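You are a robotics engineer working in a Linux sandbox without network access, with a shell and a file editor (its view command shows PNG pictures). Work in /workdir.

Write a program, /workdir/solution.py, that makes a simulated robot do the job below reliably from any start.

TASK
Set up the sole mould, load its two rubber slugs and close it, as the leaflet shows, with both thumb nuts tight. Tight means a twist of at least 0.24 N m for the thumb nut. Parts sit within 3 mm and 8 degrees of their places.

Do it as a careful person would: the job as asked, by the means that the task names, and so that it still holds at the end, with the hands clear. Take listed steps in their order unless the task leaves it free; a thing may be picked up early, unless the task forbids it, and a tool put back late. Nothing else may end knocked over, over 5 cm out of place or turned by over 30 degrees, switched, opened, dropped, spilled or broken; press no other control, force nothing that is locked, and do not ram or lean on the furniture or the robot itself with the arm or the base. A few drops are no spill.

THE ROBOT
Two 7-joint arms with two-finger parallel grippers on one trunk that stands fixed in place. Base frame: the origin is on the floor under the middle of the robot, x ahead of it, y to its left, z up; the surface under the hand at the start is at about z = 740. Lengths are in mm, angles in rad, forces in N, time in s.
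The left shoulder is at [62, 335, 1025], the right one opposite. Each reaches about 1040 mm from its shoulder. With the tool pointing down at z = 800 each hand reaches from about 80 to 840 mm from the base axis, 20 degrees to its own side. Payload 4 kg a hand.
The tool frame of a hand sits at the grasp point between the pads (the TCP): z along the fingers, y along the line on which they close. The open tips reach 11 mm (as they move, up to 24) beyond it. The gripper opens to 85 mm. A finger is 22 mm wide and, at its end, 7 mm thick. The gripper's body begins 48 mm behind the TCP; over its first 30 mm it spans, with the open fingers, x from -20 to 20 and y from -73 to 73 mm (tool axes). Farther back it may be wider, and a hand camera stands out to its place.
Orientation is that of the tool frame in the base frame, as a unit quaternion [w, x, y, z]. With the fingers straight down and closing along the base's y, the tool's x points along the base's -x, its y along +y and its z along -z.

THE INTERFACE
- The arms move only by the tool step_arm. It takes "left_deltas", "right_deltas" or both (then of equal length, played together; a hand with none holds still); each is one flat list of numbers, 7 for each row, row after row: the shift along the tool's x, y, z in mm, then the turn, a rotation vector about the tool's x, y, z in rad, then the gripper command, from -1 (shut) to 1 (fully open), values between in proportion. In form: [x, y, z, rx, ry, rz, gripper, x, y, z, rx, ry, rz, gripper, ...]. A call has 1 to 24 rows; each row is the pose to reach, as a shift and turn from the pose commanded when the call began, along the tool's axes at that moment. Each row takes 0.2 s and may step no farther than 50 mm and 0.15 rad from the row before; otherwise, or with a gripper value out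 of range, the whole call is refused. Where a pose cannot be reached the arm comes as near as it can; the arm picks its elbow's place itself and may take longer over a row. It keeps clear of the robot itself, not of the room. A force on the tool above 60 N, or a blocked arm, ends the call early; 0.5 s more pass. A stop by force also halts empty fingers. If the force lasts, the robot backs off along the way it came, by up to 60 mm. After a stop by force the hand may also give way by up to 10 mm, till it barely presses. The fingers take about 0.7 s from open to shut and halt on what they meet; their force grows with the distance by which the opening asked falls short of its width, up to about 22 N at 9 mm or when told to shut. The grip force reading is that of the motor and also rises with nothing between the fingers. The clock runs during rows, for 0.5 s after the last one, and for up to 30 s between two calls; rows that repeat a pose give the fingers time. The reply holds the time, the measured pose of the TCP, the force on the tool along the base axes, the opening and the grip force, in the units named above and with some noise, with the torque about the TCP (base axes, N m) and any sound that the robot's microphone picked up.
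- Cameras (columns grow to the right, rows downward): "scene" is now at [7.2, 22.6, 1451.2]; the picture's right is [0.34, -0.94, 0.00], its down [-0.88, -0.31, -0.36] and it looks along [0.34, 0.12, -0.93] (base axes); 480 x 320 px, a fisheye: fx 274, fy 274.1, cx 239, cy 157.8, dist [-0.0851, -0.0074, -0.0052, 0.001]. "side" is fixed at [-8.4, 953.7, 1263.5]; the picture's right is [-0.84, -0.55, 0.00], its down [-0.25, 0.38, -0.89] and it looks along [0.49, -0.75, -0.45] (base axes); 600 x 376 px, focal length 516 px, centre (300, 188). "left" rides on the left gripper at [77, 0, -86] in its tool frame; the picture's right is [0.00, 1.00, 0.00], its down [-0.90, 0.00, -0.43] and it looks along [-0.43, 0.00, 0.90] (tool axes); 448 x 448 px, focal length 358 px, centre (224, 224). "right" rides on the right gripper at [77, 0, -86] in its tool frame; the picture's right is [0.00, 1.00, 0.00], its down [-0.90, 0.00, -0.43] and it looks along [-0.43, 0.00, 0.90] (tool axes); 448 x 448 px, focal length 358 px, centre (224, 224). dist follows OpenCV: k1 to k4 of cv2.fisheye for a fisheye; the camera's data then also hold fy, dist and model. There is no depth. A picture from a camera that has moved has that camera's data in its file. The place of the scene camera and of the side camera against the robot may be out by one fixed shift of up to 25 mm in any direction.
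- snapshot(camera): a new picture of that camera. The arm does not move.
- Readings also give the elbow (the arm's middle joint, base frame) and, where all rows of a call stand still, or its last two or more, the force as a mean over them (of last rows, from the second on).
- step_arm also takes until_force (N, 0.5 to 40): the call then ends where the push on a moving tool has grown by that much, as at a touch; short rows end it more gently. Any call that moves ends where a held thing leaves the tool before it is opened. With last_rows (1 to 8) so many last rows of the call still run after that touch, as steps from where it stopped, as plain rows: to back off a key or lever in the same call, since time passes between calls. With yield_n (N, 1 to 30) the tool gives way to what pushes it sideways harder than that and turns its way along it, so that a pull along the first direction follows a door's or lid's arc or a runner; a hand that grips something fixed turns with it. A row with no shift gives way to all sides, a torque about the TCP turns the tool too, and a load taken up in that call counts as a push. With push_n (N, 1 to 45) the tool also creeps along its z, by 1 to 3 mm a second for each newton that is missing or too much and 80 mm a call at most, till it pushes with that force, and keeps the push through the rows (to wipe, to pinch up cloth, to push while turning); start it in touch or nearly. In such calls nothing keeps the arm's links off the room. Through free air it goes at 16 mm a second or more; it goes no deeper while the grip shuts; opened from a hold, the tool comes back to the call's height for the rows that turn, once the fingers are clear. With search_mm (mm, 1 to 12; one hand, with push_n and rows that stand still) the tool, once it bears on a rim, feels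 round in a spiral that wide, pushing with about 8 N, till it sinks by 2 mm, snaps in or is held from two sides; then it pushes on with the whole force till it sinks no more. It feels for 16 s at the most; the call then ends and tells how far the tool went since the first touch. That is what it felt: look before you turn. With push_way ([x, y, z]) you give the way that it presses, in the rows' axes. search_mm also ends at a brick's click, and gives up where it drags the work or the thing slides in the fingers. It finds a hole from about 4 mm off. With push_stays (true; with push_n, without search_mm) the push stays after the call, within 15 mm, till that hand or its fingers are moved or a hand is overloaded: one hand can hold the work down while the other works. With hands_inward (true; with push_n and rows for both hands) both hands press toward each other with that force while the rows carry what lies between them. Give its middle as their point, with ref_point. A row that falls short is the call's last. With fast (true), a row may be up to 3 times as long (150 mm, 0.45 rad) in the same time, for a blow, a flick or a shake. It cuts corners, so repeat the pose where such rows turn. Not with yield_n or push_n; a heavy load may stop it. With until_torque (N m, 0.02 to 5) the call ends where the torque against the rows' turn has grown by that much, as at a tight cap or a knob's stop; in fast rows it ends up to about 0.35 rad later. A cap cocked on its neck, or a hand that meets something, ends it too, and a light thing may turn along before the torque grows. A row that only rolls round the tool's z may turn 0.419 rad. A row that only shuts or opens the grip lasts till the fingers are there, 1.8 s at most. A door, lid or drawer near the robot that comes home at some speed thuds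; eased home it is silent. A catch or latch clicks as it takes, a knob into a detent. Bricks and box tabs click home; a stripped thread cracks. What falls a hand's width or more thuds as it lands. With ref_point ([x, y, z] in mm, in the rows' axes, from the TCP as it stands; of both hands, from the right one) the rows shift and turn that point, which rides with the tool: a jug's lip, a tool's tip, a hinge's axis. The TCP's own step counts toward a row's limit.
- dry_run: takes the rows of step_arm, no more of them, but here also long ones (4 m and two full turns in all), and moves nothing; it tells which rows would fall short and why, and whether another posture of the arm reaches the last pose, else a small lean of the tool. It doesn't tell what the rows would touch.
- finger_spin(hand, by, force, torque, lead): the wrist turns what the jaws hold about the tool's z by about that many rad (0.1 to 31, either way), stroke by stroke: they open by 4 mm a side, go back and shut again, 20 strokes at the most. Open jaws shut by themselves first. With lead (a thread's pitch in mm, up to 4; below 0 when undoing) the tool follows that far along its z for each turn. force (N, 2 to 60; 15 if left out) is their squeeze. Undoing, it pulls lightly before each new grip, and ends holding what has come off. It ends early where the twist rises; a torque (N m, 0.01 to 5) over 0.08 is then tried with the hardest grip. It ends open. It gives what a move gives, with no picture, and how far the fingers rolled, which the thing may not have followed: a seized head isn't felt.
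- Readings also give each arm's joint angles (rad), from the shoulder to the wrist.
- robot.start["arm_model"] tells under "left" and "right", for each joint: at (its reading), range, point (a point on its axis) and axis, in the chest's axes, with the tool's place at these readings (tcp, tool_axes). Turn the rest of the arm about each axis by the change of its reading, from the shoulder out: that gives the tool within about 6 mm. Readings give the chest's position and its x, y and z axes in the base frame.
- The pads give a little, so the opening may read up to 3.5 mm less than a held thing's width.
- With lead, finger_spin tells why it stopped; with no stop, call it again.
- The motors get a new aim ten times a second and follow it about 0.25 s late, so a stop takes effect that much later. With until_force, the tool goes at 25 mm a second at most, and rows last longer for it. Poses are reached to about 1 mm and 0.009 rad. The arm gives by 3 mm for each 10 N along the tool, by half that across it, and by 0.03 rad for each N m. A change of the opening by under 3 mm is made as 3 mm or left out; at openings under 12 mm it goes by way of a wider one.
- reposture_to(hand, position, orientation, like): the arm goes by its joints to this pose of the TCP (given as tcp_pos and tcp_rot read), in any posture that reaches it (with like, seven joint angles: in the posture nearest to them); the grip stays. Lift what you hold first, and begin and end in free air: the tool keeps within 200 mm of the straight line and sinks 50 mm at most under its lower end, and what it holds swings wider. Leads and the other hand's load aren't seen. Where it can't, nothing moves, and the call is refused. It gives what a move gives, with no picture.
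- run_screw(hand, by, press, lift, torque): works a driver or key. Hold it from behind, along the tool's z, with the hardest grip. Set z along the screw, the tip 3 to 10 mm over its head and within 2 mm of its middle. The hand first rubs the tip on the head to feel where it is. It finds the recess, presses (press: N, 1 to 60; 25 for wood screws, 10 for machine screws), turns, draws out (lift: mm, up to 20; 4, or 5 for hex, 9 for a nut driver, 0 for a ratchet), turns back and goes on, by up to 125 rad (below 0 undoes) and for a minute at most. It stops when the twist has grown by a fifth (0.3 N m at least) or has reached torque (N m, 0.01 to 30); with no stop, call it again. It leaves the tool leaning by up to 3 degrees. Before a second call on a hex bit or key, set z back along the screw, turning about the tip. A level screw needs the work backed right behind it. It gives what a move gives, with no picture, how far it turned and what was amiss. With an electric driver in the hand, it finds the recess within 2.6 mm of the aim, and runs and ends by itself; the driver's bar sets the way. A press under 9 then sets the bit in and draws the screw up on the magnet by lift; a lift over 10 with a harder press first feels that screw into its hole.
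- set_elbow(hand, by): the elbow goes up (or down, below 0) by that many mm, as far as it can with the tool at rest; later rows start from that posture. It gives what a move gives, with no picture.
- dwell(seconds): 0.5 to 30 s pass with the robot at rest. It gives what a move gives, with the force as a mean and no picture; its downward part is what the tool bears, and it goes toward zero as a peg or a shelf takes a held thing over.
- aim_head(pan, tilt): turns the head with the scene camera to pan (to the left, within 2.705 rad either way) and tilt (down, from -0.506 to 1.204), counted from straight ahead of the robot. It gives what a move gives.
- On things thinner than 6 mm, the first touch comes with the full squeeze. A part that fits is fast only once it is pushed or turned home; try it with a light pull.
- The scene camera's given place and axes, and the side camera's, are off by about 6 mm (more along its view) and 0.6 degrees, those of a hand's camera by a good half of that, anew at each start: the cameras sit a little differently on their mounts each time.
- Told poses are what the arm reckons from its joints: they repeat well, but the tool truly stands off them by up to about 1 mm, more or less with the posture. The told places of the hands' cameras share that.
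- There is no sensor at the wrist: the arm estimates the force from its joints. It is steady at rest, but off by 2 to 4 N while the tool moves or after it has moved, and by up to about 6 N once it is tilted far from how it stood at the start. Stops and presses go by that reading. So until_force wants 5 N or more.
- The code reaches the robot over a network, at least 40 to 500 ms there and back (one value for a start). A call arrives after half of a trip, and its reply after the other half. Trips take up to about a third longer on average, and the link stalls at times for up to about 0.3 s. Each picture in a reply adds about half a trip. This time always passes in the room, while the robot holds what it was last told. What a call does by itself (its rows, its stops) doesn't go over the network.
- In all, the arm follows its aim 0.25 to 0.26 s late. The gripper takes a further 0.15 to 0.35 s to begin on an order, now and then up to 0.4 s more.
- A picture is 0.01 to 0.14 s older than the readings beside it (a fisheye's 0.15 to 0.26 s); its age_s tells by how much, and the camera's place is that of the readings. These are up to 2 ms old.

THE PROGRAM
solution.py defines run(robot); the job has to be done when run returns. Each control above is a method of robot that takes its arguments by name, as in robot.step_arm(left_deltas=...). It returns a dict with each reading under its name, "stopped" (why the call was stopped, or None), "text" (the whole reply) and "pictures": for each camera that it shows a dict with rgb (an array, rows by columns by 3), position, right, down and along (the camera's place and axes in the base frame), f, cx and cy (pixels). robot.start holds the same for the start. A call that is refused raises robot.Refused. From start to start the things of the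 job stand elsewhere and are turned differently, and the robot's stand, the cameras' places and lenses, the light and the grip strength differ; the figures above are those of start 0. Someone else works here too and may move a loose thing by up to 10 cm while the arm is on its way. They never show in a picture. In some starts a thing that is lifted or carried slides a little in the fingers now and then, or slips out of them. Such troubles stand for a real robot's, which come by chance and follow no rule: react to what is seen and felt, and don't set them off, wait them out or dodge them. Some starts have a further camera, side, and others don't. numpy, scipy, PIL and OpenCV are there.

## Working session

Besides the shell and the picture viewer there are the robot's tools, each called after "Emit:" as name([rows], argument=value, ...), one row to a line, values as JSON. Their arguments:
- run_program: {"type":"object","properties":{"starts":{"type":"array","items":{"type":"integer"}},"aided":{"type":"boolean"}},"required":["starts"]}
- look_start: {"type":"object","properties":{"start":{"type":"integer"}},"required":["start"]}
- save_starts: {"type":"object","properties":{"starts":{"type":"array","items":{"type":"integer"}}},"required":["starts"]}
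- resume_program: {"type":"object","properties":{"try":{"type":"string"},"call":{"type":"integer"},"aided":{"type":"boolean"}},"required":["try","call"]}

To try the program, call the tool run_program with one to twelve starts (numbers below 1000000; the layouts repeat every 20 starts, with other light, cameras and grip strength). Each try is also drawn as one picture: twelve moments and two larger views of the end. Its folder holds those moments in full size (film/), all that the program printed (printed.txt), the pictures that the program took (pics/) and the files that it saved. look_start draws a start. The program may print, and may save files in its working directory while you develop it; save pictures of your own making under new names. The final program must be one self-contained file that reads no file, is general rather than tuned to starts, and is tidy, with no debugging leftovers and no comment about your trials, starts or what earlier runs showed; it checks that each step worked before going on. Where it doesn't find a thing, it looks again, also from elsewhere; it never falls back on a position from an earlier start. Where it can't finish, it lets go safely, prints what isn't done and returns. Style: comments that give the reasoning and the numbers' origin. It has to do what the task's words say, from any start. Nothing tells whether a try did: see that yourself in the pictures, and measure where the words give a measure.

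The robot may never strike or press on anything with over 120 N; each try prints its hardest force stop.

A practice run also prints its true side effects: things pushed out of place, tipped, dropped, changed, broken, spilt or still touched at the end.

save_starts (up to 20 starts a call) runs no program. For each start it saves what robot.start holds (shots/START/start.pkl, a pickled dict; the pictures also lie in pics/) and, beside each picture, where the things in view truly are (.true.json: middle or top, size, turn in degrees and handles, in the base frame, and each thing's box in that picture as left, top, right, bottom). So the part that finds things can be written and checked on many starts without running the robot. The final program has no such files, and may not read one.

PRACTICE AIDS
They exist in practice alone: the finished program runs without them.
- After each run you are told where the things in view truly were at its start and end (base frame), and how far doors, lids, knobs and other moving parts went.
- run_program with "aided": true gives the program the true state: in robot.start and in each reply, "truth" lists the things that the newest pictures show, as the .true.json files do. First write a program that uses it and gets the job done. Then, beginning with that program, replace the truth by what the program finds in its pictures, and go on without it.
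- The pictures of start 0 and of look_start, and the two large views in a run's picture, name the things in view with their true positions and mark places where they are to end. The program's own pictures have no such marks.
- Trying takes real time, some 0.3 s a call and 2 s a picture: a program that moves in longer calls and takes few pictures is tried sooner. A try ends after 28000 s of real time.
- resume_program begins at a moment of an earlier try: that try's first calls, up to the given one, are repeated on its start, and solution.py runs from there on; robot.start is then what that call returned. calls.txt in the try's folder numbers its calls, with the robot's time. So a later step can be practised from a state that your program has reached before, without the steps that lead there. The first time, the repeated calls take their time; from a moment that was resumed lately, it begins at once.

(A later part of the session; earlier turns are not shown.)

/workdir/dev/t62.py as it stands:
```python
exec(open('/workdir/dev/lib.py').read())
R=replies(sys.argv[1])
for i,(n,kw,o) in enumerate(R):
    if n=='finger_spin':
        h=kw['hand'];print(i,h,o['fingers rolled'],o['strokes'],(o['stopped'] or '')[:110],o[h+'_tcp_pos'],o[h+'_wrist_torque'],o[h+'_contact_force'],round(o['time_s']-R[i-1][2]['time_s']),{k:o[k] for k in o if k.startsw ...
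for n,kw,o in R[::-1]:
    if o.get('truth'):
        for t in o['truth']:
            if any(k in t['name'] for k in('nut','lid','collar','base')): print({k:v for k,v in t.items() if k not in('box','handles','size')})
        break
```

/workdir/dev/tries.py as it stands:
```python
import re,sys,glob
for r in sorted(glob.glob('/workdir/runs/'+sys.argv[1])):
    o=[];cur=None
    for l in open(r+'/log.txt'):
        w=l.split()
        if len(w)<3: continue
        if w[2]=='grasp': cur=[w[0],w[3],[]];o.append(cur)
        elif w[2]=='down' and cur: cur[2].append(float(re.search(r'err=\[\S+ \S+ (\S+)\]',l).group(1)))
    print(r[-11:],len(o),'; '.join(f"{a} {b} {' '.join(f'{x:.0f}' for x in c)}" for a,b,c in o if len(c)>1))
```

Emit:
run_program(starts=[310,311,312,313,314,315,316,317,318,319])

```text
start 310: the program ran to its end; ended at 1852 s after 643 calls; force stops 0; side effects: none; picture: runs/027_start310/film.png
truly, at the start (base frame, mm): guide pin middle [575.0, 26.0, 778.0], turned -90.0 degrees; guide pin middle [575.0, -38.0, 778.0], turned -90.0 degrees; guide pin middle [575.0, -102.0, 778.0], turned -90.0 degrees; guide pin middle [575.0, -166.0, 778.0], turned -90.0 degrees; core pin middle [608.0, 251.0, 752.0], turned 142.0 degrees; core pin middle [349.0, 90.0, 752.0], turned -106.0 degrees; core pin middle [520.0, -102.0, 761.0], turned -90.0 degrees; core pin middle [520.0, -166.0, 761.0], turned -90.0 degrees; heel tread plate middle [453.0, 45.0, 754.0], turned 138.0 degrees; size insert middle [476.0, -54.0, 754.0], turned -89.0 degrees; toe tread plate middle [448.0, -153.0, 754.0], turned -90.0 degrees; rubber slug middle [330.0, 179.0, 747.0], turned -95.0 degrees; rubber slug middle [371.0, 49.0, 756.0], turned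 107.0 degrees; red cavity half middle [342.0, 421.0, 762.0], turned -77.0 degrees; silver cavity half middle [435.0, 502.0, 762.0], turned 88.0 degrees; mould lid middle [538.0, 510.0, 778.0], turned -90.0 degrees
truly, at the end (base frame, mm): guide pin middle [450.0, 146.0, 777.0], turned -81.0 degrees; guide pin middle [530.0, 146.0, 777.0], turned -89.0 degrees; guide pin middle [450.0, 294.0, 777.0], turned -90.0 degrees; guide pin middle [530.0, 294.0, 777.0], turned 146.0 degrees; core pin middle [491.0, 242.0, 776.0], turned 145.0 degrees; core pin middle [490.0, 200.0, 776.0], turned -104.0 degrees; core pin middle [495.0, 155.0, 776.0], turned -87.0 degrees; heel tread plate middle [490.0, 266.0, 769.0], turned -90.0 degrees; size insert middle [489.0, 220.0, 769.0], turned -90.0 degrees; toe tread plate middle [490.0, 175.0, 769.0], turned -90.0 degrees; rubber slug middle [490.0, 178.0, 781.0], turned -95.0 degrees; rubber slug middle [491.0, 263.0, 781.0], turned 118.0 degrees; red cavity half middle [463.0, 220.0, 777.0], turned -90.0 degrees; silver cavity half middle [517.0, 220.0, 777.0], turned -90.0 degrees; mould lid middle [490.0, 221.0, 812.0], turned -90.0 degrees; clamp collar middle [489.0, 115.0, 803.0], turned 151.0 degrees
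the guide pin left the fingers; trying again
The mould is loaded and closed, and both thumb nuts are tight.

start 311: the program ran to its end; ended at 1606 s after 568 calls; force stops 0; side effects: none; picture: runs/027_start311/film.png
truly, at the start (base frame, mm): guide pin middle [625.0, -24.0, 778.0], turned -90.0 degrees; guide pin middle [625.0, -88.0, 778.0], turned -90.0 degrees; guide pin middle [625.0, -152.0, 778.0], turned -90.0 degrees; guide pin middle [625.0, -216.0, 778.0], turned -90.0 degrees; core pin middle [356.0, 101.0, 752.0], turned -12.0 degrees; core pin middle [630.0, 138.0, 752.0], turned 46.0 degrees; core pin middle [563.0, -244.0, 761.0], turned 170.0 degrees; core pin middle [570.0, -216.0, 761.0], turned -90.0 degrees; heel tread plate middle [731.0, -190.0, 745.0], turned -96.0 degrees; size insert middle [437.0, -77.0, 754.0], turned -127.0 degrees; toe tread plate middle [479.0, -202.0, 754.0], turned -172.0 degrees; rubber slug middle [420.0, 204.0, 747.0], turned 99.0 degrees; rubber slug middle [343.0, 145.0, 747.0], turned 3.0 degrees; red cavity half middle [363.0, 312.0, 762.0], turned -89.0 degrees; silver cavity half middle [464.0, 454.0, 762.0], turned -89.0 degrees; mould lid middle [629.0, 530.0, 775.0], turned 122.0 degrees
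truly, at the end (base frame, mm): guide pin middle [500.0, 244.0, 777.0], turned -103.0 degrees; guide pin middle [580.0, 96.0, 777.0], turned -80.0 degrees; guide pin middle [580.0, 244.0, 777.0], turned -101.0 degrees; guide pin middle [500.0, 96.0, 777.0], turned -76.0 degrees; core pin middle [545.0, 105.0, 776.0], turned -7.0 degrees; core pin middle [540.0, 192.0, 776.0], turned 45.0 degrees; core pin middle [539.0, 149.0, 776.0], turned 164.0 degrees; core pin middle [540.0, 236.0, 776.0], turned -110.0 degrees; heel tread plate middle [540.0, 215.0, 769.0], turned -90.0 degrees; size insert middle [540.0, 170.0, 769.0], turned -90.0 degrees; toe tread plate middle [540.0, 125.0, 769.0], turned -90.0 degrees; rubber slug middle [540.0, 214.0, 781.0], turned 84.0 degrees; rubber slug middle [540.0, 127.0, 781.0], turned 4.0 degrees; red cavity half middle [513.0, 170.0, 777.0], turned -90.0 degrees; silver cavity half middle [567.0, 170.0, 777.0], turned -90.0 degrees; mould lid middle [540.0, 170.0, 812.0], turned 90.0 degrees
the heel plate is not where it was; trying again
The mould is loaded and closed, and both thumb nuts are tight.

start 312: the program ran to its end; ended at 1483 s after 571 calls; force stops 0; side effects: none; picture: runs/027_start312/film.png
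truly, at the start (base frame, mm): guide pin middle [625.0, 76.0, 778.0], turned -90.0 degrees; guide pin middle [625.0, 12.0, 778.0], turned -90.0 degrees; guide pin middle [625.0, -52.0, 778.0], turned -90.0 degrees; guide pin middle [625.0, -116.0, 778.0], turned -90.0 degrees; core pin middle [399.0, 213.0, 752.0], turned -165.0 degrees; core pin middle [772.0, -131.0, 752.0], turned -140.0 degrees; core pin middle [570.0, -52.0, 761.0], turned -90.0 degrees; core pin middle [570.0, -116.0, 761.0], turned -90.0 degrees; heel tread plate middle [362.0, -14.0, 754.0], turned -166.0 degrees; size insert middle [498.0, -17.0, 754.0], turned -90.0 degrees; toe tread plate middle [498.0, -103.0, 754.0], turned -90.0 degrees; rubber slug middle [600.0, -225.0, 747.0], turned 102.0 degrees; rubber slug middle [370.0, 84.0, 756.0], turned -77.0 degrees; red cavity half middle [364.0, 503.0, 762.0], turned -92.0 degrees; silver cavity half middle [470.0, 514.0, 762.0], turned -113.0 degrees; mould lid middle [653.0, 616.0, 772.0], turned -91.0 degrees
truly, at the end (base frame, mm): guide pin middle [580.0, 344.0, 777.0], turned -79.0 degrees; guide pin middle [580.0, 196.0, 777.0], turned -103.0 degrees; guide pin middle [500.0, 344.0, 777.0], turned -90.0 degrees; guide pin middle [500.0, 196.0, 777.0], turned -73.0 degrees; core pin middle [540.0, 248.0, 776.0], turned -159.0 degrees; core pin middle [540.0, 337.0, 776.0], turned -137.0 degrees; heel tread plate middle [539.0, 315.0, 769.0], turned -90.0 degrees; size insert middle [539.0, 270.0, 769.0], turned -90.0 degrees; toe tread plate middle [540.0, 225.0, 769.0], turned -90.0 degrees; rubber slug middle [540.0, 227.0, 781.0], turned 101.0 degrees; rubber slug middle [540.0, 314.0, 781.0], turned -78.0 degrees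; red cavity half middle [513.0, 271.0, 777.0], turned -90.0 degrees; silver cavity half middle [567.0, 269.0, 777.0], turned -90.0 degrees; mould lid middle [540.0, 270.0, 812.0], turned -90.0 degrees; clamp collar middle [540.0, 165.0, 803.0], turned 139.0 degrees; clamp collar middle [540.0, 376.0, 803.0], turned 81.0 degrees
The mould is loaded and closed, and both thumb nuts are tight.

start 313: the program ran to its end; ended at 1523 s after 587 calls; force stops 0; side effects: none; picture: runs/027_start313/film.png
truly, at the start (base frame, mm): guide pin middle [625.0, -124.0, 778.0], turned -90.0 degrees; guide pin middle [625.0, -188.0, 778.0], turned -90.0 degrees; guide pin middle [625.0, -252.0, 778.0], turned -90.0 degrees; guide pin middle [625.0, -316.0, 778.0], turned -90.0 degrees; core pin middle [638.0, 147.0, 752.0], turned -34.0 degrees; core pin middle [386.0, -217.0, 761.0], turned -57.0 degrees; core pin middle [532.0, -324.0, 761.0], turned 72.0 degrees; core pin middle [570.0, -316.0, 761.0], turned -90.0 degrees; heel tread plate middle [502.0, -107.0, 754.0], turned -73.0 degrees; size insert middle [461.0, -208.0, 754.0], turned 147.0 degrees; toe tread plate middle [457.0, -299.0, 754.0], turned 110.0 degrees; rubber slug middle [391.0, -23.0, 747.0], turned -116.0 degrees; rubber slug middle [640.0, -13.0, 747.0], turned -126.0 degrees; red cavity half middle [348.0, 197.0, 761.0], turned -87.0 degrees; silver cavity half middle [477.0, 347.0, 762.0], turned -90.0 degrees; mould lid middle [589.0, 347.0, 778.0], turned -90.0 degrees
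truly, at the end (base frame, mm): guide pin middle [500.0, -4.0, 777.0], turned -104.0 degrees; guide pin middle [500.0, 144.0, 777.0], turned -86.0 degrees; guide pin middle [580.0, 144.0, 777.0], turned -89.0 degrees; guide pin middle [580.0, -4.0, 777.0], turned -101.0 degrees; core pin middle [541.0, 92.0, 776.0], turned -33.0 degrees; core pin middle [540.0, 136.0, 776.0], turned -34.0 degrees; core pin middle [540.0, 49.0, 776.0], turned 76.0 degrees; core pin middle [544.0, 5.0, 776.0], turned -85.0 degrees; heel tread plate middle [540.0, 115.0, 769.0], turned -90.0 degrees; size insert middle [539.0, 70.0, 769.0], turned -91.0 degrees; toe tread plate middle [540.0, 25.0, 769.0], turned -91.0 degrees; rubber slug middle [541.0, 114.0, 781.0], turned -114.0 degrees; rubber slug middle [540.0, 26.0, 781.0], turned -87.0 degrees; red cavity half middle [513.0, 70.0, 777.0], turned -90.0 degrees; silver cavity half middle [567.0, 70.0, 777.0], turned -90.0 degrees; mould lid middle [540.0, 69.0, 812.0], turned -90.0 degrees
The mould is loaded and closed, and both thumb nuts are tight.

start 314: the program ran to its end; ended at 1652 s after 608 calls; force stops 0; side effects: none; picture: runs/027_start314/film.png
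truly, at the start (base frame, mm): guide pin middle [675.0, -74.0, 778.0], turned -90.0 degrees; guide pin middle [675.0, -138.0, 778.0], turned -90.0 degrees; guide pin middle [675.0, -202.0, 778.0], turned -90.0 degrees; guide pin middle [675.0, -266.0, 778.0], turned -90.0 degrees; core pin middle [707.0, 201.0, 752.0], turned 158.0 degrees; core pin middle [708.0, 59.0, 752.0], turned -67.0 degrees; core pin middle [613.0, -293.0, 761.0], turned 50.0 degrees; core pin middle [620.0, -266.0, 761.0], turned -90.0 degrees; heel tread plate middle [436.0, 34.0, 745.0], turned -97.0 degrees; size insert middle [539.0, -171.0, 754.0], turned -145.0 degrees; toe tread plate middle [548.0, -253.0, 754.0], turned -90.0 degrees; rubber slug middle [440.0, 228.0, 747.0], turned 162.0 degrees; rubber slug middle [713.0, 3.0, 747.0], turned -25.0 degrees; red cavity half middle [429.0, 447.0, 762.0], turned 94.0 degrees; silver cavity half middle [508.0, 410.0, 762.0], turned -88.0 degrees; mould lid middle [673.0, 490.0, 775.0], turned 57.0 degrees
truly, at the end (base frame, mm): guide pin middle [550.0, 194.0, 777.0], turned -82.0 degrees; guide pin middle [630.0, 46.0, 777.0], turned -87.0 degrees; guide pin middle [630.0, 194.0, 777.0], turned 81.0 degrees; guide pin middle [550.0, 46.0, 777.0], turned -84.0 degrees; core pin middle [590.0, 142.0, 776.0], turned 161.0 degrees; core pin middle [590.0, 99.0, 776.0], turned -54.0 degrees; core pin middle [595.0, 56.0, 776.0], turned 43.0 degrees; heel tread plate middle [590.0, 165.0, 769.0], turned -90.0 degrees; size insert middle [589.0, 120.0, 769.0], turned -90.0 degrees; toe tread plate middle [591.0, 75.0, 769.0], turned -90.0 degrees; rubber slug middle [590.0, 165.0, 781.0], turned 155.0 degrees; rubber slug middle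 [590.0, 76.0, 781.0], turned -48.0 degrees; red cavity half middle [563.0, 120.0, 777.0], turned -90.0 degrees; silver cavity half middle [617.0, 120.0, 777.0], turned -90.0 degrees; mould lid middle [590.0, 120.0, 812.0], turned 90.0 degrees; clamp collar middle [590.0, 14.0, 803.0], turned -76.0 degrees
the guide pin left the fingers; trying again
the collar left the fingers; trying again
The mould is loaded and closed, and both thumb nuts are tight.

start 315: the program ran to its end; ended at 1618 s after 642 calls; force stops 0; side effects: none; picture: runs/027_start315/film.png
truly, at the start (base frame, mm): guide pin middle [575.0, -24.0, 778.0], turned -90.0 degrees; guide pin middle [575.0, -88.0, 778.0], turned -90.0 degrees; guide pin middle [575.0, -152.0, 778.0], turned -90.0 degrees; guide pin middle [575.0, -216.0, 778.0], turned -90.0 degrees; core pin middle [287.0, 65.0, 752.0], turned -27.0 degrees; core pin middle [276.0, -128.0, 745.0], turned 92.0 degrees; core pin middle [520.0, -152.0, 761.0], turned -90.0 degrees; core pin middle [520.0, -216.0, 761.0], turned -90.0 degrees; heel tread plate middle [366.0, -333.0, 745.0], turned -146.0 degrees; size insert middle [448.0, -117.0, 754.0], turned -90.0 degrees; toe tread plate middle [448.0, -203.0, 754.0], turned -90.0 degrees; rubber slug middle [321.0, -213.0, 756.0], turned -139.0 degrees; rubber slug middle [335.0, 86.0, 747.0], turned 104.0 degrees; red cavity half middle [339.0, 385.0, 762.0], turned 79.0 degrees; silver cavity half middle [453.0, 450.0, 762.0], turned -88.0 degrees; mould lid middle [556.0, 529.0, 778.0], turned 93.0 degrees
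truly, at the end (base frame, mm): guide pin middle [450.0, 96.0, 777.0], turned -83.0 degrees; guide pin middle [530.0, 96.0, 777.0], turned -79.0 degrees; guide pin middle [450.0, 244.0, 777.0], turned -101.0 degrees; guide pin middle [530.0, 244.0, 777.0], turned -101.0 degrees; core pin middle [495.0, 105.0, 776.0], turned -21.0 degrees; core pin middle [491.0, 236.0, 776.0], turned -24.0 degrees; core pin middle [490.0, 149.0, 776.0], turned -91.0 degrees; core pin middle [491.0, 192.0, 776.0], turned -92.0 degrees; heel tread plate middle [490.0, 215.0, 769.0], turned -90.0 degrees; size insert middle [489.0, 170.0, 769.0], turned -90.0 degrees; toe tread plate middle [490.0, 125.0, 769.0], turned -90.0 degrees; rubber slug middle [490.0, 212.0, 781.0], turned -134.0 degrees; rubber slug middle [490.0, 128.0, 781.0], turned 105.0 degrees; red cavity half middle [463.0, 169.0, 777.0], turned -90.0 degrees; silver cavity half middle [517.0, 171.0, 777.0], turned -90.0 degrees; mould lid middle [490.0, 170.0, 812.0], turned 90.0 degrees
the fingers did not get round the slug; trying again
the slug is not where it was; trying again
The mould is loaded and closed, and both thumb nuts are tight.

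start 316: the program ran to its end; ended at 1804 s after 644 calls; force stops 0; side effects: none; picture: runs/027_start316/film.png
truly, at the start (base frame, mm): guide pin middle [575.0, 26.0, 778.0], turned -90.0 degrees; guide pin middle [575.0, -38.0, 778.0], turned -90.0 degrees; guide pin middle [575.0, -102.0, 778.0], turned -90.0 degrees; guide pin middle [575.0, -166.0, 778.0], turned -90.0 degrees; core pin middle [298.0, 256.0, 752.0], turned -137.0 degrees; core pin middle [711.0, -157.0, 752.0], turned 128.0 degrees; core pin middle [520.0, -102.0, 761.0], turned -90.0 degrees; core pin middle [520.0, -166.0, 761.0], turned -90.0 degrees; heel tread plate middle [319.0, -5.0, 754.0], turned 71.0 degrees; size insert middle [413.0, -62.0, 754.0], turned 55.0 degrees; toe tread plate middle [448.0, -153.0, 754.0], turned -90.0 degrees; rubber slug middle [358.0, 89.0, 747.0], turned 69.0 degrees; rubber slug middle [465.0, -263.0, 747.0], turned -146.0 degrees; red cavity half middle [340.0, 510.0, 762.0], turned -90.0 degrees; silver cavity half middle [425.0, 510.0, 762.0], turned -90.0 degrees; mould lid middle [538.0, 510.0, 778.0], turned -90.0 degrees
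truly, at the end (base frame, mm): guide pin middle [450.0, 146.0, 777.0], turned -71.0 degrees; guide pin middle [530.0, 146.0, 777.0], turned -95.0 degrees; guide pin middle [450.0, 294.0, 777.0], turned -89.0 degrees; guide pin middle [530.0, 294.0, 777.0], turned -102.0 degrees; core pin middle [490.0, 286.0, 776.0], turned -169.0 degrees; core pin middle [491.0, 199.0, 776.0], turned 129.0 degrees; core pin middle [490.0, 242.0, 776.0], turned -94.0 degrees; core pin middle [496.0, 155.0, 776.0], turned -87.0 degrees; heel tread plate middle [489.0, 265.0, 769.0], turned -90.0 degrees; size insert middle [489.0, 220.0, 769.0], turned -90.0 degrees; toe tread plate middle [491.0, 175.0, 769.0], turned -90.0 degrees; rubber slug middle [490.0, 264.0, 781.0], turned 63.0 degrees; rubber slug middle [490.0, 178.0, 781.0], turned -140.0 degrees; red cavity half middle [463.0, 220.0, 777.0], turned -90.0 degrees; silver cavity half middle [517.0, 219.0, 777.0], turned -90.0 degrees; mould lid middle [490.0, 220.0, 812.0], turned -90.0 degrees
the core pin left the fingers; trying again
the core pin left the fingers; trying again
The mould is loaded and closed, and both thumb nuts are tight.

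start 317: the program ran to its end; ended at 1398 s after 552 calls; force stops 0; side effects: none; picture: runs/027_start317/film.png
truly, at the start (base frame, mm): guide pin middle [575.0, 76.0, 778.0], turned -90.0 degrees; guide pin middle [575.0, 12.0, 778.0], turned -90.0 degrees; guide pin middle [575.0, -52.0, 778.0], turned -90.0 degrees; guide pin middle [575.0, -116.0, 778.0], turned -90.0 degrees; core pin middle [357.0, 111.0, 761.0], turned -157.0 degrees; core pin middle [509.0, 112.0, 761.0], turned 108.0 degrees; core pin middle [540.0, -90.0, 761.0], turned 158.0 degrees; core pin middle [520.0, -116.0, 761.0], turned -90.0 degrees; heel tread plate middle [320.0, 231.0, 745.0], turned 42.0 degrees; size insert middle [448.0, -17.0, 754.0], turned -90.0 degrees; toe tread plate middle [457.0, -101.0, 754.0], turned -116.0 degrees; rubber slug middle [393.0, 199.0, 747.0], turned -74.0 degrees; rubber slug middle [604.0, 175.0, 747.0], turned -23.0 degrees; red cavity half middle [356.0, 418.0, 762.0], turned -76.0 degrees; silver cavity half middle [446.0, 551.0, 762.0], turned -89.0 degrees; mould lid middle [623.0, 583.0, 775.0], turned 177.0 degrees
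truly, at the end (base frame, mm): guide pin middle [530.0, 344.0, 777.0], turned -90.0 degrees; guide pin middle [530.0, 196.0, 777.0], turned -98.0 degrees; guide pin middle [450.0, 196.0, 777.0], turned -97.0 degrees; guide pin middle [450.0, 344.0, 777.0], turned -90.0 degrees; core pin middle [490.0, 249.0, 776.0], turned -163.0 degrees; core pin middle [495.0, 205.0, 776.0], turned 165.0 degrees; heel tread plate middle [489.0, 316.0, 769.0], turned -90.0 degrees; size insert middle [490.0, 271.0, 769.0], turned -90.0 degrees; toe tread plate middle [490.0, 225.0, 769.0], turned -90.0 degrees; rubber slug middle [490.0, 226.0, 781.0], turned -106.0 degrees; rubber slug middle [490.0, 313.0, 781.0], turned -27.0 degrees; red cavity half middle [463.0, 271.0, 777.0], turned -90.0 degrees; silver cavity half middle [517.0, 270.0, 777.0], turned -90.0 degrees; mould lid middle [490.0, 270.0, 812.0], turned 90.0 degrees; clamp collar middle [490.0, 165.0, 803.0], turned -98.0 degrees; clamp collar middle [490.0, 377.0, 803.0], turned 22.0 degrees
the thumb nut is not where it was; trying again
The mould is loaded and closed, and both thumb nuts are tight.

start 318: the program ran to its end; ended at 1514 s after 590 calls; force stops 0; side effects: none; picture: runs/027_start318/film.png
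truly, at the start (base frame, mm): guide pin middle [525.0, 26.0, 778.0], turned -90.0 degrees; guide pin middle [525.0, -38.0, 778.0], turned -90.0 degrees; guide pin middle [525.0, -102.0, 778.0], turned -90.0 degrees; guide pin middle [525.0, -166.0, 778.0], turned -90.0 degrees; core pin middle [293.0, 292.0, 752.0], turned 138.0 degrees; core pin middle [672.0, -245.0, 752.0], turned 91.0 degrees; core pin middle [470.0, -102.0, 761.0], turned -90.0 degrees; core pin middle [470.0, -166.0, 761.0], turned -90.0 degrees; heel tread plate middle [407.0, -278.0, 745.0], turned 140.0 degrees; size insert middle [354.0, -48.0, 754.0], turned -8.0 degrees; toe tread plate middle [398.0, -153.0, 754.0], turned -90.0 degrees; rubber slug middle [541.0, -220.0, 753.0], turned 173.0 degrees; rubber slug middle [426.0, 2.0, 756.0], turned 108.0 degrees; red cavity half middle [268.0, 559.0, 762.0], turned 95.0 degrees; silver cavity half middle [368.0, 495.0, 762.0], turned 95.0 degrees; mould lid middle [493.0, 532.0, 778.0], turned -98.0 degrees
truly, at the end (base frame, mm): guide pin middle [400.0, 146.0, 777.0], turned -85.0 degrees; guide pin middle [480.0, 146.0, 777.0], turned -83.0 degrees; guide pin middle [480.0, 294.0, 777.0], turned -102.0 degrees; guide pin middle [400.0, 294.0, 777.0], turned -88.0 degrees; core pin middle [440.0, 286.0, 776.0], turned 138.0 degrees; heel tread plate middle [439.0, 266.0, 769.0], turned -90.0 degrees; size insert middle [440.0, 221.0, 769.0], turned -90.0 degrees; toe tread plate middle [440.0, 175.0, 769.0], turned -90.0 degrees; rubber slug middle [440.0, 177.0, 781.0], turned 74.0 degrees; red cavity half middle [413.0, 221.0, 777.0], turned -90.0 degrees; silver cavity half middle [467.0, 220.0, 777.0], turned -90.0 degrees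; mould lid middle [440.0, 220.0, 812.0], turned -90.0 degrees; clamp collar middle [440.0, 114.0, 803.0], turned -98.0 degrees; clamp collar middle [440.0, 326.0, 803.0], turned 125.0 degrees; thumb nut middle [440.0, 114.0, 816.0], turned -158.0 degrees; thumb nut middle [440.0, 326.0, 816.0], turned -125.0 degrees
The mould is loaded and closed, and both thumb nuts are tight.

start 319: the program ran to its end; ended at 1571 s after 568 calls; force stops 0; side effects: none; picture: runs/027_start319/film.png
truly, at the start (base frame, mm): guide pin middle [575.0, 26.0, 778.0], turned -90.0 degrees; guide pin middle [575.0, -38.0, 778.0], turned -90.0 degrees; guide pin middle [575.0, -102.0, 778.0], turned -90.0 degrees; guide pin middle [575.0, -166.0, 778.0], turned -90.0 degrees; core pin middle [361.0, -229.0, 752.0], turned -84.0 degrees; core pin middle [378.0, 190.0, 752.0], turned -56.0 degrees; core pin middle [520.0, -102.0, 761.0], turned -90.0 degrees; core pin middle [520.0, -166.0, 761.0], turned -90.0 degrees; heel tread plate middle [765.0, -77.0, 745.0], turned 172.0 degrees; size insert middle [448.0, -67.0, 754.0], turned -90.0 degrees; toe tread plate middle [448.0, -153.0, 754.0], turned -90.0 degrees; rubber slug middle [307.0, 225.0, 747.0], turned -6.0 degrees; rubber slug middle [531.0, -267.0, 747.0], turned 164.0 degrees; red cavity half middle [330.0, 576.0, 762.0], turned -71.0 degrees; silver cavity half middle [440.0, 506.0, 762.0], turned -85.0 degrees; mould lid middle [552.0, 515.0, 778.0], turned -85.0 degrees
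truly, at the end (base frame, mm): guide pin middle [450.0, 146.0, 777.0], turned -105.0 degrees; guide pin middle [530.0, 146.0, 777.0], turned -83.0 degrees; guide pin middle [530.0, 294.0, 777.0], turned -99.0 degrees; guide pin middle [450.0, 294.0, 777.0], turned -109.0 degrees; core pin middle [490.0, 242.0, 776.0], turned -88.0 degrees; core pin middle [490.0, 286.0, 776.0], turned -47.0 degrees; core pin middle [490.0, 199.0, 776.0], turned -84.0 degrees; core pin middle [495.0, 155.0, 776.0], turned -93.0 degrees; heel tread plate middle [490.0, 265.0, 769.0], turned -90.0 degrees; size insert middle [490.0, 220.0, 769.0], turned -90.0 degrees; toe tread plate middle [490.0, 175.0, 769.0], turned -90.0 degrees; rubber slug middle [490.0, 177.0, 781.0], turned -11.0 degrees; rubber slug middle [491.0, 264.0, 781.0], turned 161.0 degrees; red cavity half middle [463.0, 220.0, 777.0], turned -90.0 degrees; silver cavity half middle [517.0, 220.0, 777.0], turned -90.0 degrees; mould lid middle [490.0, 219.0, 812.0], turned -90.0 degrees
The mould is loaded and closed, and both thumb nuts are tight.
```

```bash
cd /workdir; ls; cat dev/mk.sh; wc -l src/*.py solution.py; ls runs 2>/dev/null | tail -30 | cut -c1-100; free -g
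```

```text
dev
lay.py
pics
runs
shots
solution.py
src
src_ctx10
src_ctx11
src_ctx8
src_ctx9
start0
cd /workdir
if [ $# -eq 0 ]; then cat src/*.py | grep -v '#DEV$' > solution.py; else cat src/*.py "$@" > solution.py; fi
python3 -c "import ast;ast.parse(open('/workdir/solution.py').read())"
   121 src/a_geom.py
   245 src/b_shapes.py
   312 src/c_vision.py
   521 src/d_scene.py
   266 src/e_hand.py
   266 src/f_plan.py
   526 src/g_job.py
  2306 solution.py
  4563 total
025_start252
025_start253
025_start254
025_start255
025_start256
025_start257
025_start258
025_start259
025_start260
025_start261
026_start300
026_start301
026_start302
026_start303
026_start304
026_start305
026_start306
026_start307
026_start308
026_start309
027_start310
027_start311
027_start312
027_start313
027_start314
027_start315
027_start316
027_start317
027_start318
027_start319
               total        used        free      shared  buff/cache   available
Mem:               3           0           3           0           0           3
Swap:              0           0           0
```

```bash
cd /workdir; python3 dev/tries.py '027*' 2>&1 | head -40 | cut -c1-220; for s in 310 311 312 313 314 315 316 317 318 319; do python3 dev/t62.py 027_start$s 2>&1 | head -8 | cut -c1-170; done | head -70
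```

```text
27_start310 22 
27_start311 20 
27_start312 20 353 silver 5 1; 496 thumb 5 -0
27_start313 20 418 lid 4 -1
27_start314 22 
27_start315 23 419 silver 5 5 5 6 0
27_start316 23 489 collar 24 -0
27_start317 20 90 heel 8 -0
27_start318 20 
27_start319 20 477 thumb 6 -0
551 left 14.992 6  [489.9, 326.5, 838.3] [-0.25, 0.27, 0.13] [1.6, 0.6, 1.2] 64 {}
558 left 14.486 6  [489.7, 114.5, 839.0] [0.08, 0.16, -0.05] [0.5, -0.9, 0.1] 63 {}
568 left 14.992 6  [489.9, 326.1, 835.7] [0.05, -0.01, 0.09] [-0.4, 0.1, -0.8] 64 {}
574 left 14.992 6  [489.6, 114.4, 834.9] [-0.18, -0.04, 0.06] [0.1, 1.3, -0.6] 64 {}
581 left 9.582 5 the twist at the wrist rose to the torque asked for [489.8, 326.1, 832.2] [0.13, 0.11, 0.03] [0.2, -0.7, 1.0] 47 {}
587 left 5.236 4 it turns too hard, or the strokes slip, at about 0.27 N m [490.3, 114.2, 833.3] [-0.06, 0.17, 0.07] [1.2, 1.2, 0.5] 33 {}
594 left 0.017 2 the twist at the wrist rose to the torque asked for [489.9, 326.5, 832.4] [0.09, 0.02, 0.04] [0.4, -0.1, 0.2] 13 {}
600 left 9.023 7  [489.8, 114.5, 832.4] [-0.07, 0.1, 0.1] [0.1, 0.8, 0.6] 61 {}
517 left 14.992 6  [539.6, 276.3, 837.4] [-0.17, 0.02, -0.03] [-0.4, 0.2, -3.0] 64 {}
524 left 14.835 6  [540.1, 64.0, 838.8] [-0.09, 0.25, 0.02] [1.6, -0.4, 0.2] 64 {}
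532 left 14.992 6  [539.8, 276.0, 834.4] [-0.04, -0.02, -0.05] [-0.5, -0.3, -3.4] 63 {}
538 left 14.992 6  [539.6, 63.9, 835.6] [0.09, 0.1, 0.02] [0.4, -1.1, -2.0] 64 {}
545 left 8.587 5 the twist at the wrist rose to the torque asked for [540.1, 275.7, 832.0] [0.26, 0.21, -0.04] [1.5, -2.9, -1.2] 44 {}
551 left 7.749 5 the twist at the wrist rose to the torque asked for [539.8, 63.8, 833.1] [-0.08, -0.06, 0.06] [-0.1, 0.1, -2.3] 45 {}
558 left 0.017 2 the twist at the wrist rose to the torque asked for [540.0, 276.6, 831.6] [-0.26, 0.15, 0.09] [0.8, 0.9, -2.0] 13 {}
564 left 0.192 2 the twist at the wrist rose to the torque asked for [540.0, 64.0, 832.5] [0.17, -0.11, 0.09] [-0.7, -2.3, 0.5] 12 {}
515 left 14.992 6  [540.5, 375.6, 839.6] [0.06, -0.2, 0.0] [-0.7, 0.7, 0.0] 64 {}
521 left 14.992 6  [539.5, 163.7, 837.6] [-0.21, -0.27, 0.09] [-1.7, 1.8, -0.2] 65 {}
530 left 14.992 6  [540.5, 375.3, 834.2] [-0.01, -0.02, 0.04] [0.3, 0.3, -0.6] 65 {}
538 left 14.992 6  [539.7, 163.3, 835.5] [-0.02, -0.05, -0.05] [-0.3, 1.3, -0.6] 64 {}
546 left 8.203 5 the twist at the wrist rose to the torque asked for [540.4, 375.4, 832.6] [-0.15, -0.09, -0.04] [-0.3, 1.8, 0.8] 45 {}
552 left 7.784 5 the twist at the wrist rose to the torque asked for [540.2, 163.4, 833.0] [-0.29, -0.25, -0.05] [-0.6, 2.3, 1.2] 45 {}
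559 left 0.017 2 the twist at the wrist rose to the torque asked for [540.5, 375.7, 832.3] [-0.04, -0.08, -0.07] [0.0, 1.1, -0.5] 13 {}
567 left 0.017 2 the twist at the wrist rose to the torque asked for [539.9, 162.4, 832.5] [-0.47, -0.13, -0.1] [-0.2, 3.6, -0.4] 12 {}
530 left 14.992 6  [539.9, 176.0, 837.9] [0.28, 0.08, 0.15] [-0.6, -1.9, 0.2] 64 {}
537 left 14.992 6  [540.6, -36.0, 837.6] [0.31, -0.1, 0.14] [-1.2, -1.1, 0.3] 65 {}
546 left 14.992 6  [539.7, 176.0, 832.6] [-0.11, -0.27, 0.18] [-1.5, 0.3, -0.5] 64 {}
553 left 13.788 5  [539.7, -36.0, 834.2] [0.04, -0.13, 0.07] [-0.1, 0.3, 0.5] 62 {}
561 left 8.412 5 the twist at the wrist rose to the torque asked for [539.8, 175.8, 831.4] [0.19, -0.23, 0.21] [-2.1, -0.9, -0.1] 46 {}
569 left 7.889 7 the twist at the wrist rose to the torque asked for [540.0, -36.1, 832.0] [0.08, 0.14, 0.05] [0.7, -0.3, 0.5] 74 {}
575 left 0.017 2 the twist at the wrist rose to the torque asked for [540.0, 176.4, 830.9] [0.13, -0.17, 0.21] [-1.9, -0.3, 1.6] 12 {}
581 left 0.035 2 the twist at the wrist rose to the torque asked for [540.1, -36.9, 833.0] [-0.03, -0.07, 0.13] [-1.7, 0.1, 0.5] 12 {}
559 left 14.992 6  [590.5, 225.8, 838.7] [-0.35, 0.16, -0.13] [1.2, 1.8, -0.1] 64 {}
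566 left 14.992 6  [590.5, 14.1, 836.7] [-0.3, -0.01, -0.24] [-0.1, 1.1, 1.8] 64 {}
572 left 14.835 6  [589.7, 225.9, 833.2] [-0.42, 0.13, -0.17] [1.0, 1.6, 1.1] 65 {}
578 left 14.992 6  [589.9, 14.0, 833.2] [-0.23, 0.24, -0.1] [1.3, 0.7, 1.0] 64 {}
585 left 8.779 6 the twist at the wrist rose to the torque asked for [589.7, 226.4, 831.0] [-0.53, 0.0, -0.04] [0.5, 1.4, 1.3] 54 {}
591 left 8.116 5 the twist at the wrist rose to the torque asked for [590.1, 14.0, 832.1] [-0.27, 0.03, -0.03] [1.1, 0.7, -0.7] 45 {}
598 left 0.017 2 the twist at the wrist rose to the torque asked for [589.9, 225.7, 831.3] [-0.11, 0.17, -0.06] [1.9, -0.5, -0.2] 12 {}
604 left 0.035 2 the twist at the wrist rose to the torque asked for [590.0, 14.7, 832.4] [-0.05, 0.03, -0.25] [0.8, -0.5, 1.6] 12 {}
588 left 14.992 6  [490.7, 275.7, 838.4] [0.13, -0.31, -0.02] [-2.0, 1.1, -0.4] 64 {}
596 left 14.992 6  [490.1, 64.1, 838.5] [0.23, -0.11, 0.12] [-0.9, 0.9, 1.4] 64 {}
603 left 14.992 6  [490.1, 276.3, 834.8] [0.31, -0.09, 0.14] [-0.7, 0.5, -0.4] 64 {}
610 left 14.992 6  [490.4, 64.1, 835.0] [0.02, -0.27, 0.11] [-1.7, 2.0, 0.8] 64 {}
617 left 8.238 5 the twist at the wrist rose to the torque asked for [490.2, 276.3, 832.6] [0.06, -0.31, 0.04] [-1.8, 1.3, 0.3] 45 {}
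624 left 7.906 5 the twist at the wrist rose to the torque asked for [490.2, 64.1, 833.0] [0.25, -0.39, 0.02] [-2.2, -0.2, 0.3] 54 {}
630 left 0.017 2 the twist at the wrist rose to the torque asked for [490.1, 276.1, 831.8] [-0.04, -0.44, 0.06] [-2.4, 1.3, 0.8] 12 {}
636 left 0.035 2 the twist at the wrist rose to the torque asked for [489.9, 63.3, 832.6] [0.14, -0.13, 0.09] [-0.7, 0.8, 0.6] 12 {}
588 left 14.992 6  [489.1, 326.7, 837.9] [-0.02, -0.27, -0.06] [-1.9, 0.4, 0.3] 66 {}
594 left 14.992 6  [488.8, 115.1, 838.2] [-0.15, -0.15, -0.09] [-0.5, 1.3, -0.2] 64 {}
601 left 14.992 6  [489.1, 326.5, 834.7] [0.03, -0.18, -0.22] [-1.4, 0.2, 0.1] 65 {}
608 left 14.992 6  [488.6, 115.3, 834.2] [-0.16, -0.35, -0.17] [-2.4, 0.6, 2.9] 65 {}
615 left 8.604 5 the twist at the wrist rose to the torque asked for [488.7, 326.7, 832.5] [-0.09, -0.46, -0.08] [-2.4, 1.4, -0.1] 44 {}
623 left 8.029 5 the twist at the wrist rose to the torque asked for [489.2, 115.5, 834.2] [-0.12, -0.38, -0.12] [-2.7, 1.5, 0.7] 45 {}
630 left 0.017 2 the twist at the wrist rose to the torque asked for [489.0, 326.8, 831.2] [0.2, 0.08, -0.09] [0.4, 0.0, 0.8] 12 {}
637 left 0.035 2 the twist at the wrist rose to the torque asked for [489.0, 114.5, 832.7] [0.23, -0.06, -0.14] [-0.6, -0.9, 0.7] 13 {}
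493 left 14.312 6  [489.3, 376.6, 838.0] [0.01, 0.04, -0.09] [1.4, -0.4, 0.9] 63 {}
501 left 14.992 6  [490.0, 164.2, 839.2] [-0.2, 0.02, 0.01] [0.6, 0.6, 1.0] 65 {}
508 left 14.992 6  [489.3, 376.4, 835.0] [0.19, -0.12, 0.06] [-1.4, -0.1, 0.7] 64 {}
515 left 14.992 6  [489.7, 164.7, 835.2] [0.15, 0.13, 0.05] [0.4, -0.6, -0.5] 64 {}
522 left 9.128 6 the twist at the wrist rose to the torque asked for [489.1, 376.4, 831.5] [-0.02, -0.24, 0.04] [-0.7, -0.4, -1.4] 56 {}
528 left 8.116 5 the twist at the wrist rose to the torque asked for [489.9, 164.8, 833.0] [-0.15, 0.12, -0.05] [2.2, 0.9, -1.8] 44 {}
538 left 0.297 2 the twist at the wrist rose to the torque asked for [488.9, 375.6, 831.9] [0.05, 0.23, 0.06] [1.0, -0.1, 0.6] 13 {}
545 left 0.017 2 the twist at the wrist rose to the torque asked for [489.4, 163.8, 832.7] [0.02, 0.02, -0.11] [-0.1, 0.9, 0.3] 12 {}
534 left 14.992 6  [440.0, 326.9, 838.6] [0.04, -0.61, 0.0] [-3.5, 0.1, 0.8] 64 {}
541 left 14.992 6  [440.0, 114.2, 837.0] [0.14, -0.16, -0.14] [-0.9, -0.2, -0.2] 65 {}
550 left 14.661 6  [440.1, 326.2, 834.3] [-0.07, -0.39, -0.1] [-2.3, 0.9, 0.7] 64 {}
558 left 14.992 6  [440.0, 114.9, 834.6] [-0.12, -0.4, -0.03] [-2.3, 0.6, -0.2] 64 {}
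566 left 8.762 5 the twist at the wrist rose to the torque asked for [439.9, 325.9, 832.8] [0.0, -0.27, -0.07] [-1.2, 0.2, 0.9] 44 {}
572 left 7.732 5 the twist at the wrist rose to the torque asked for [439.8, 114.3, 832.6] [-0.01, -0.3, 0.03] [-1.0, 0.5, -0.7] 45 {}
```

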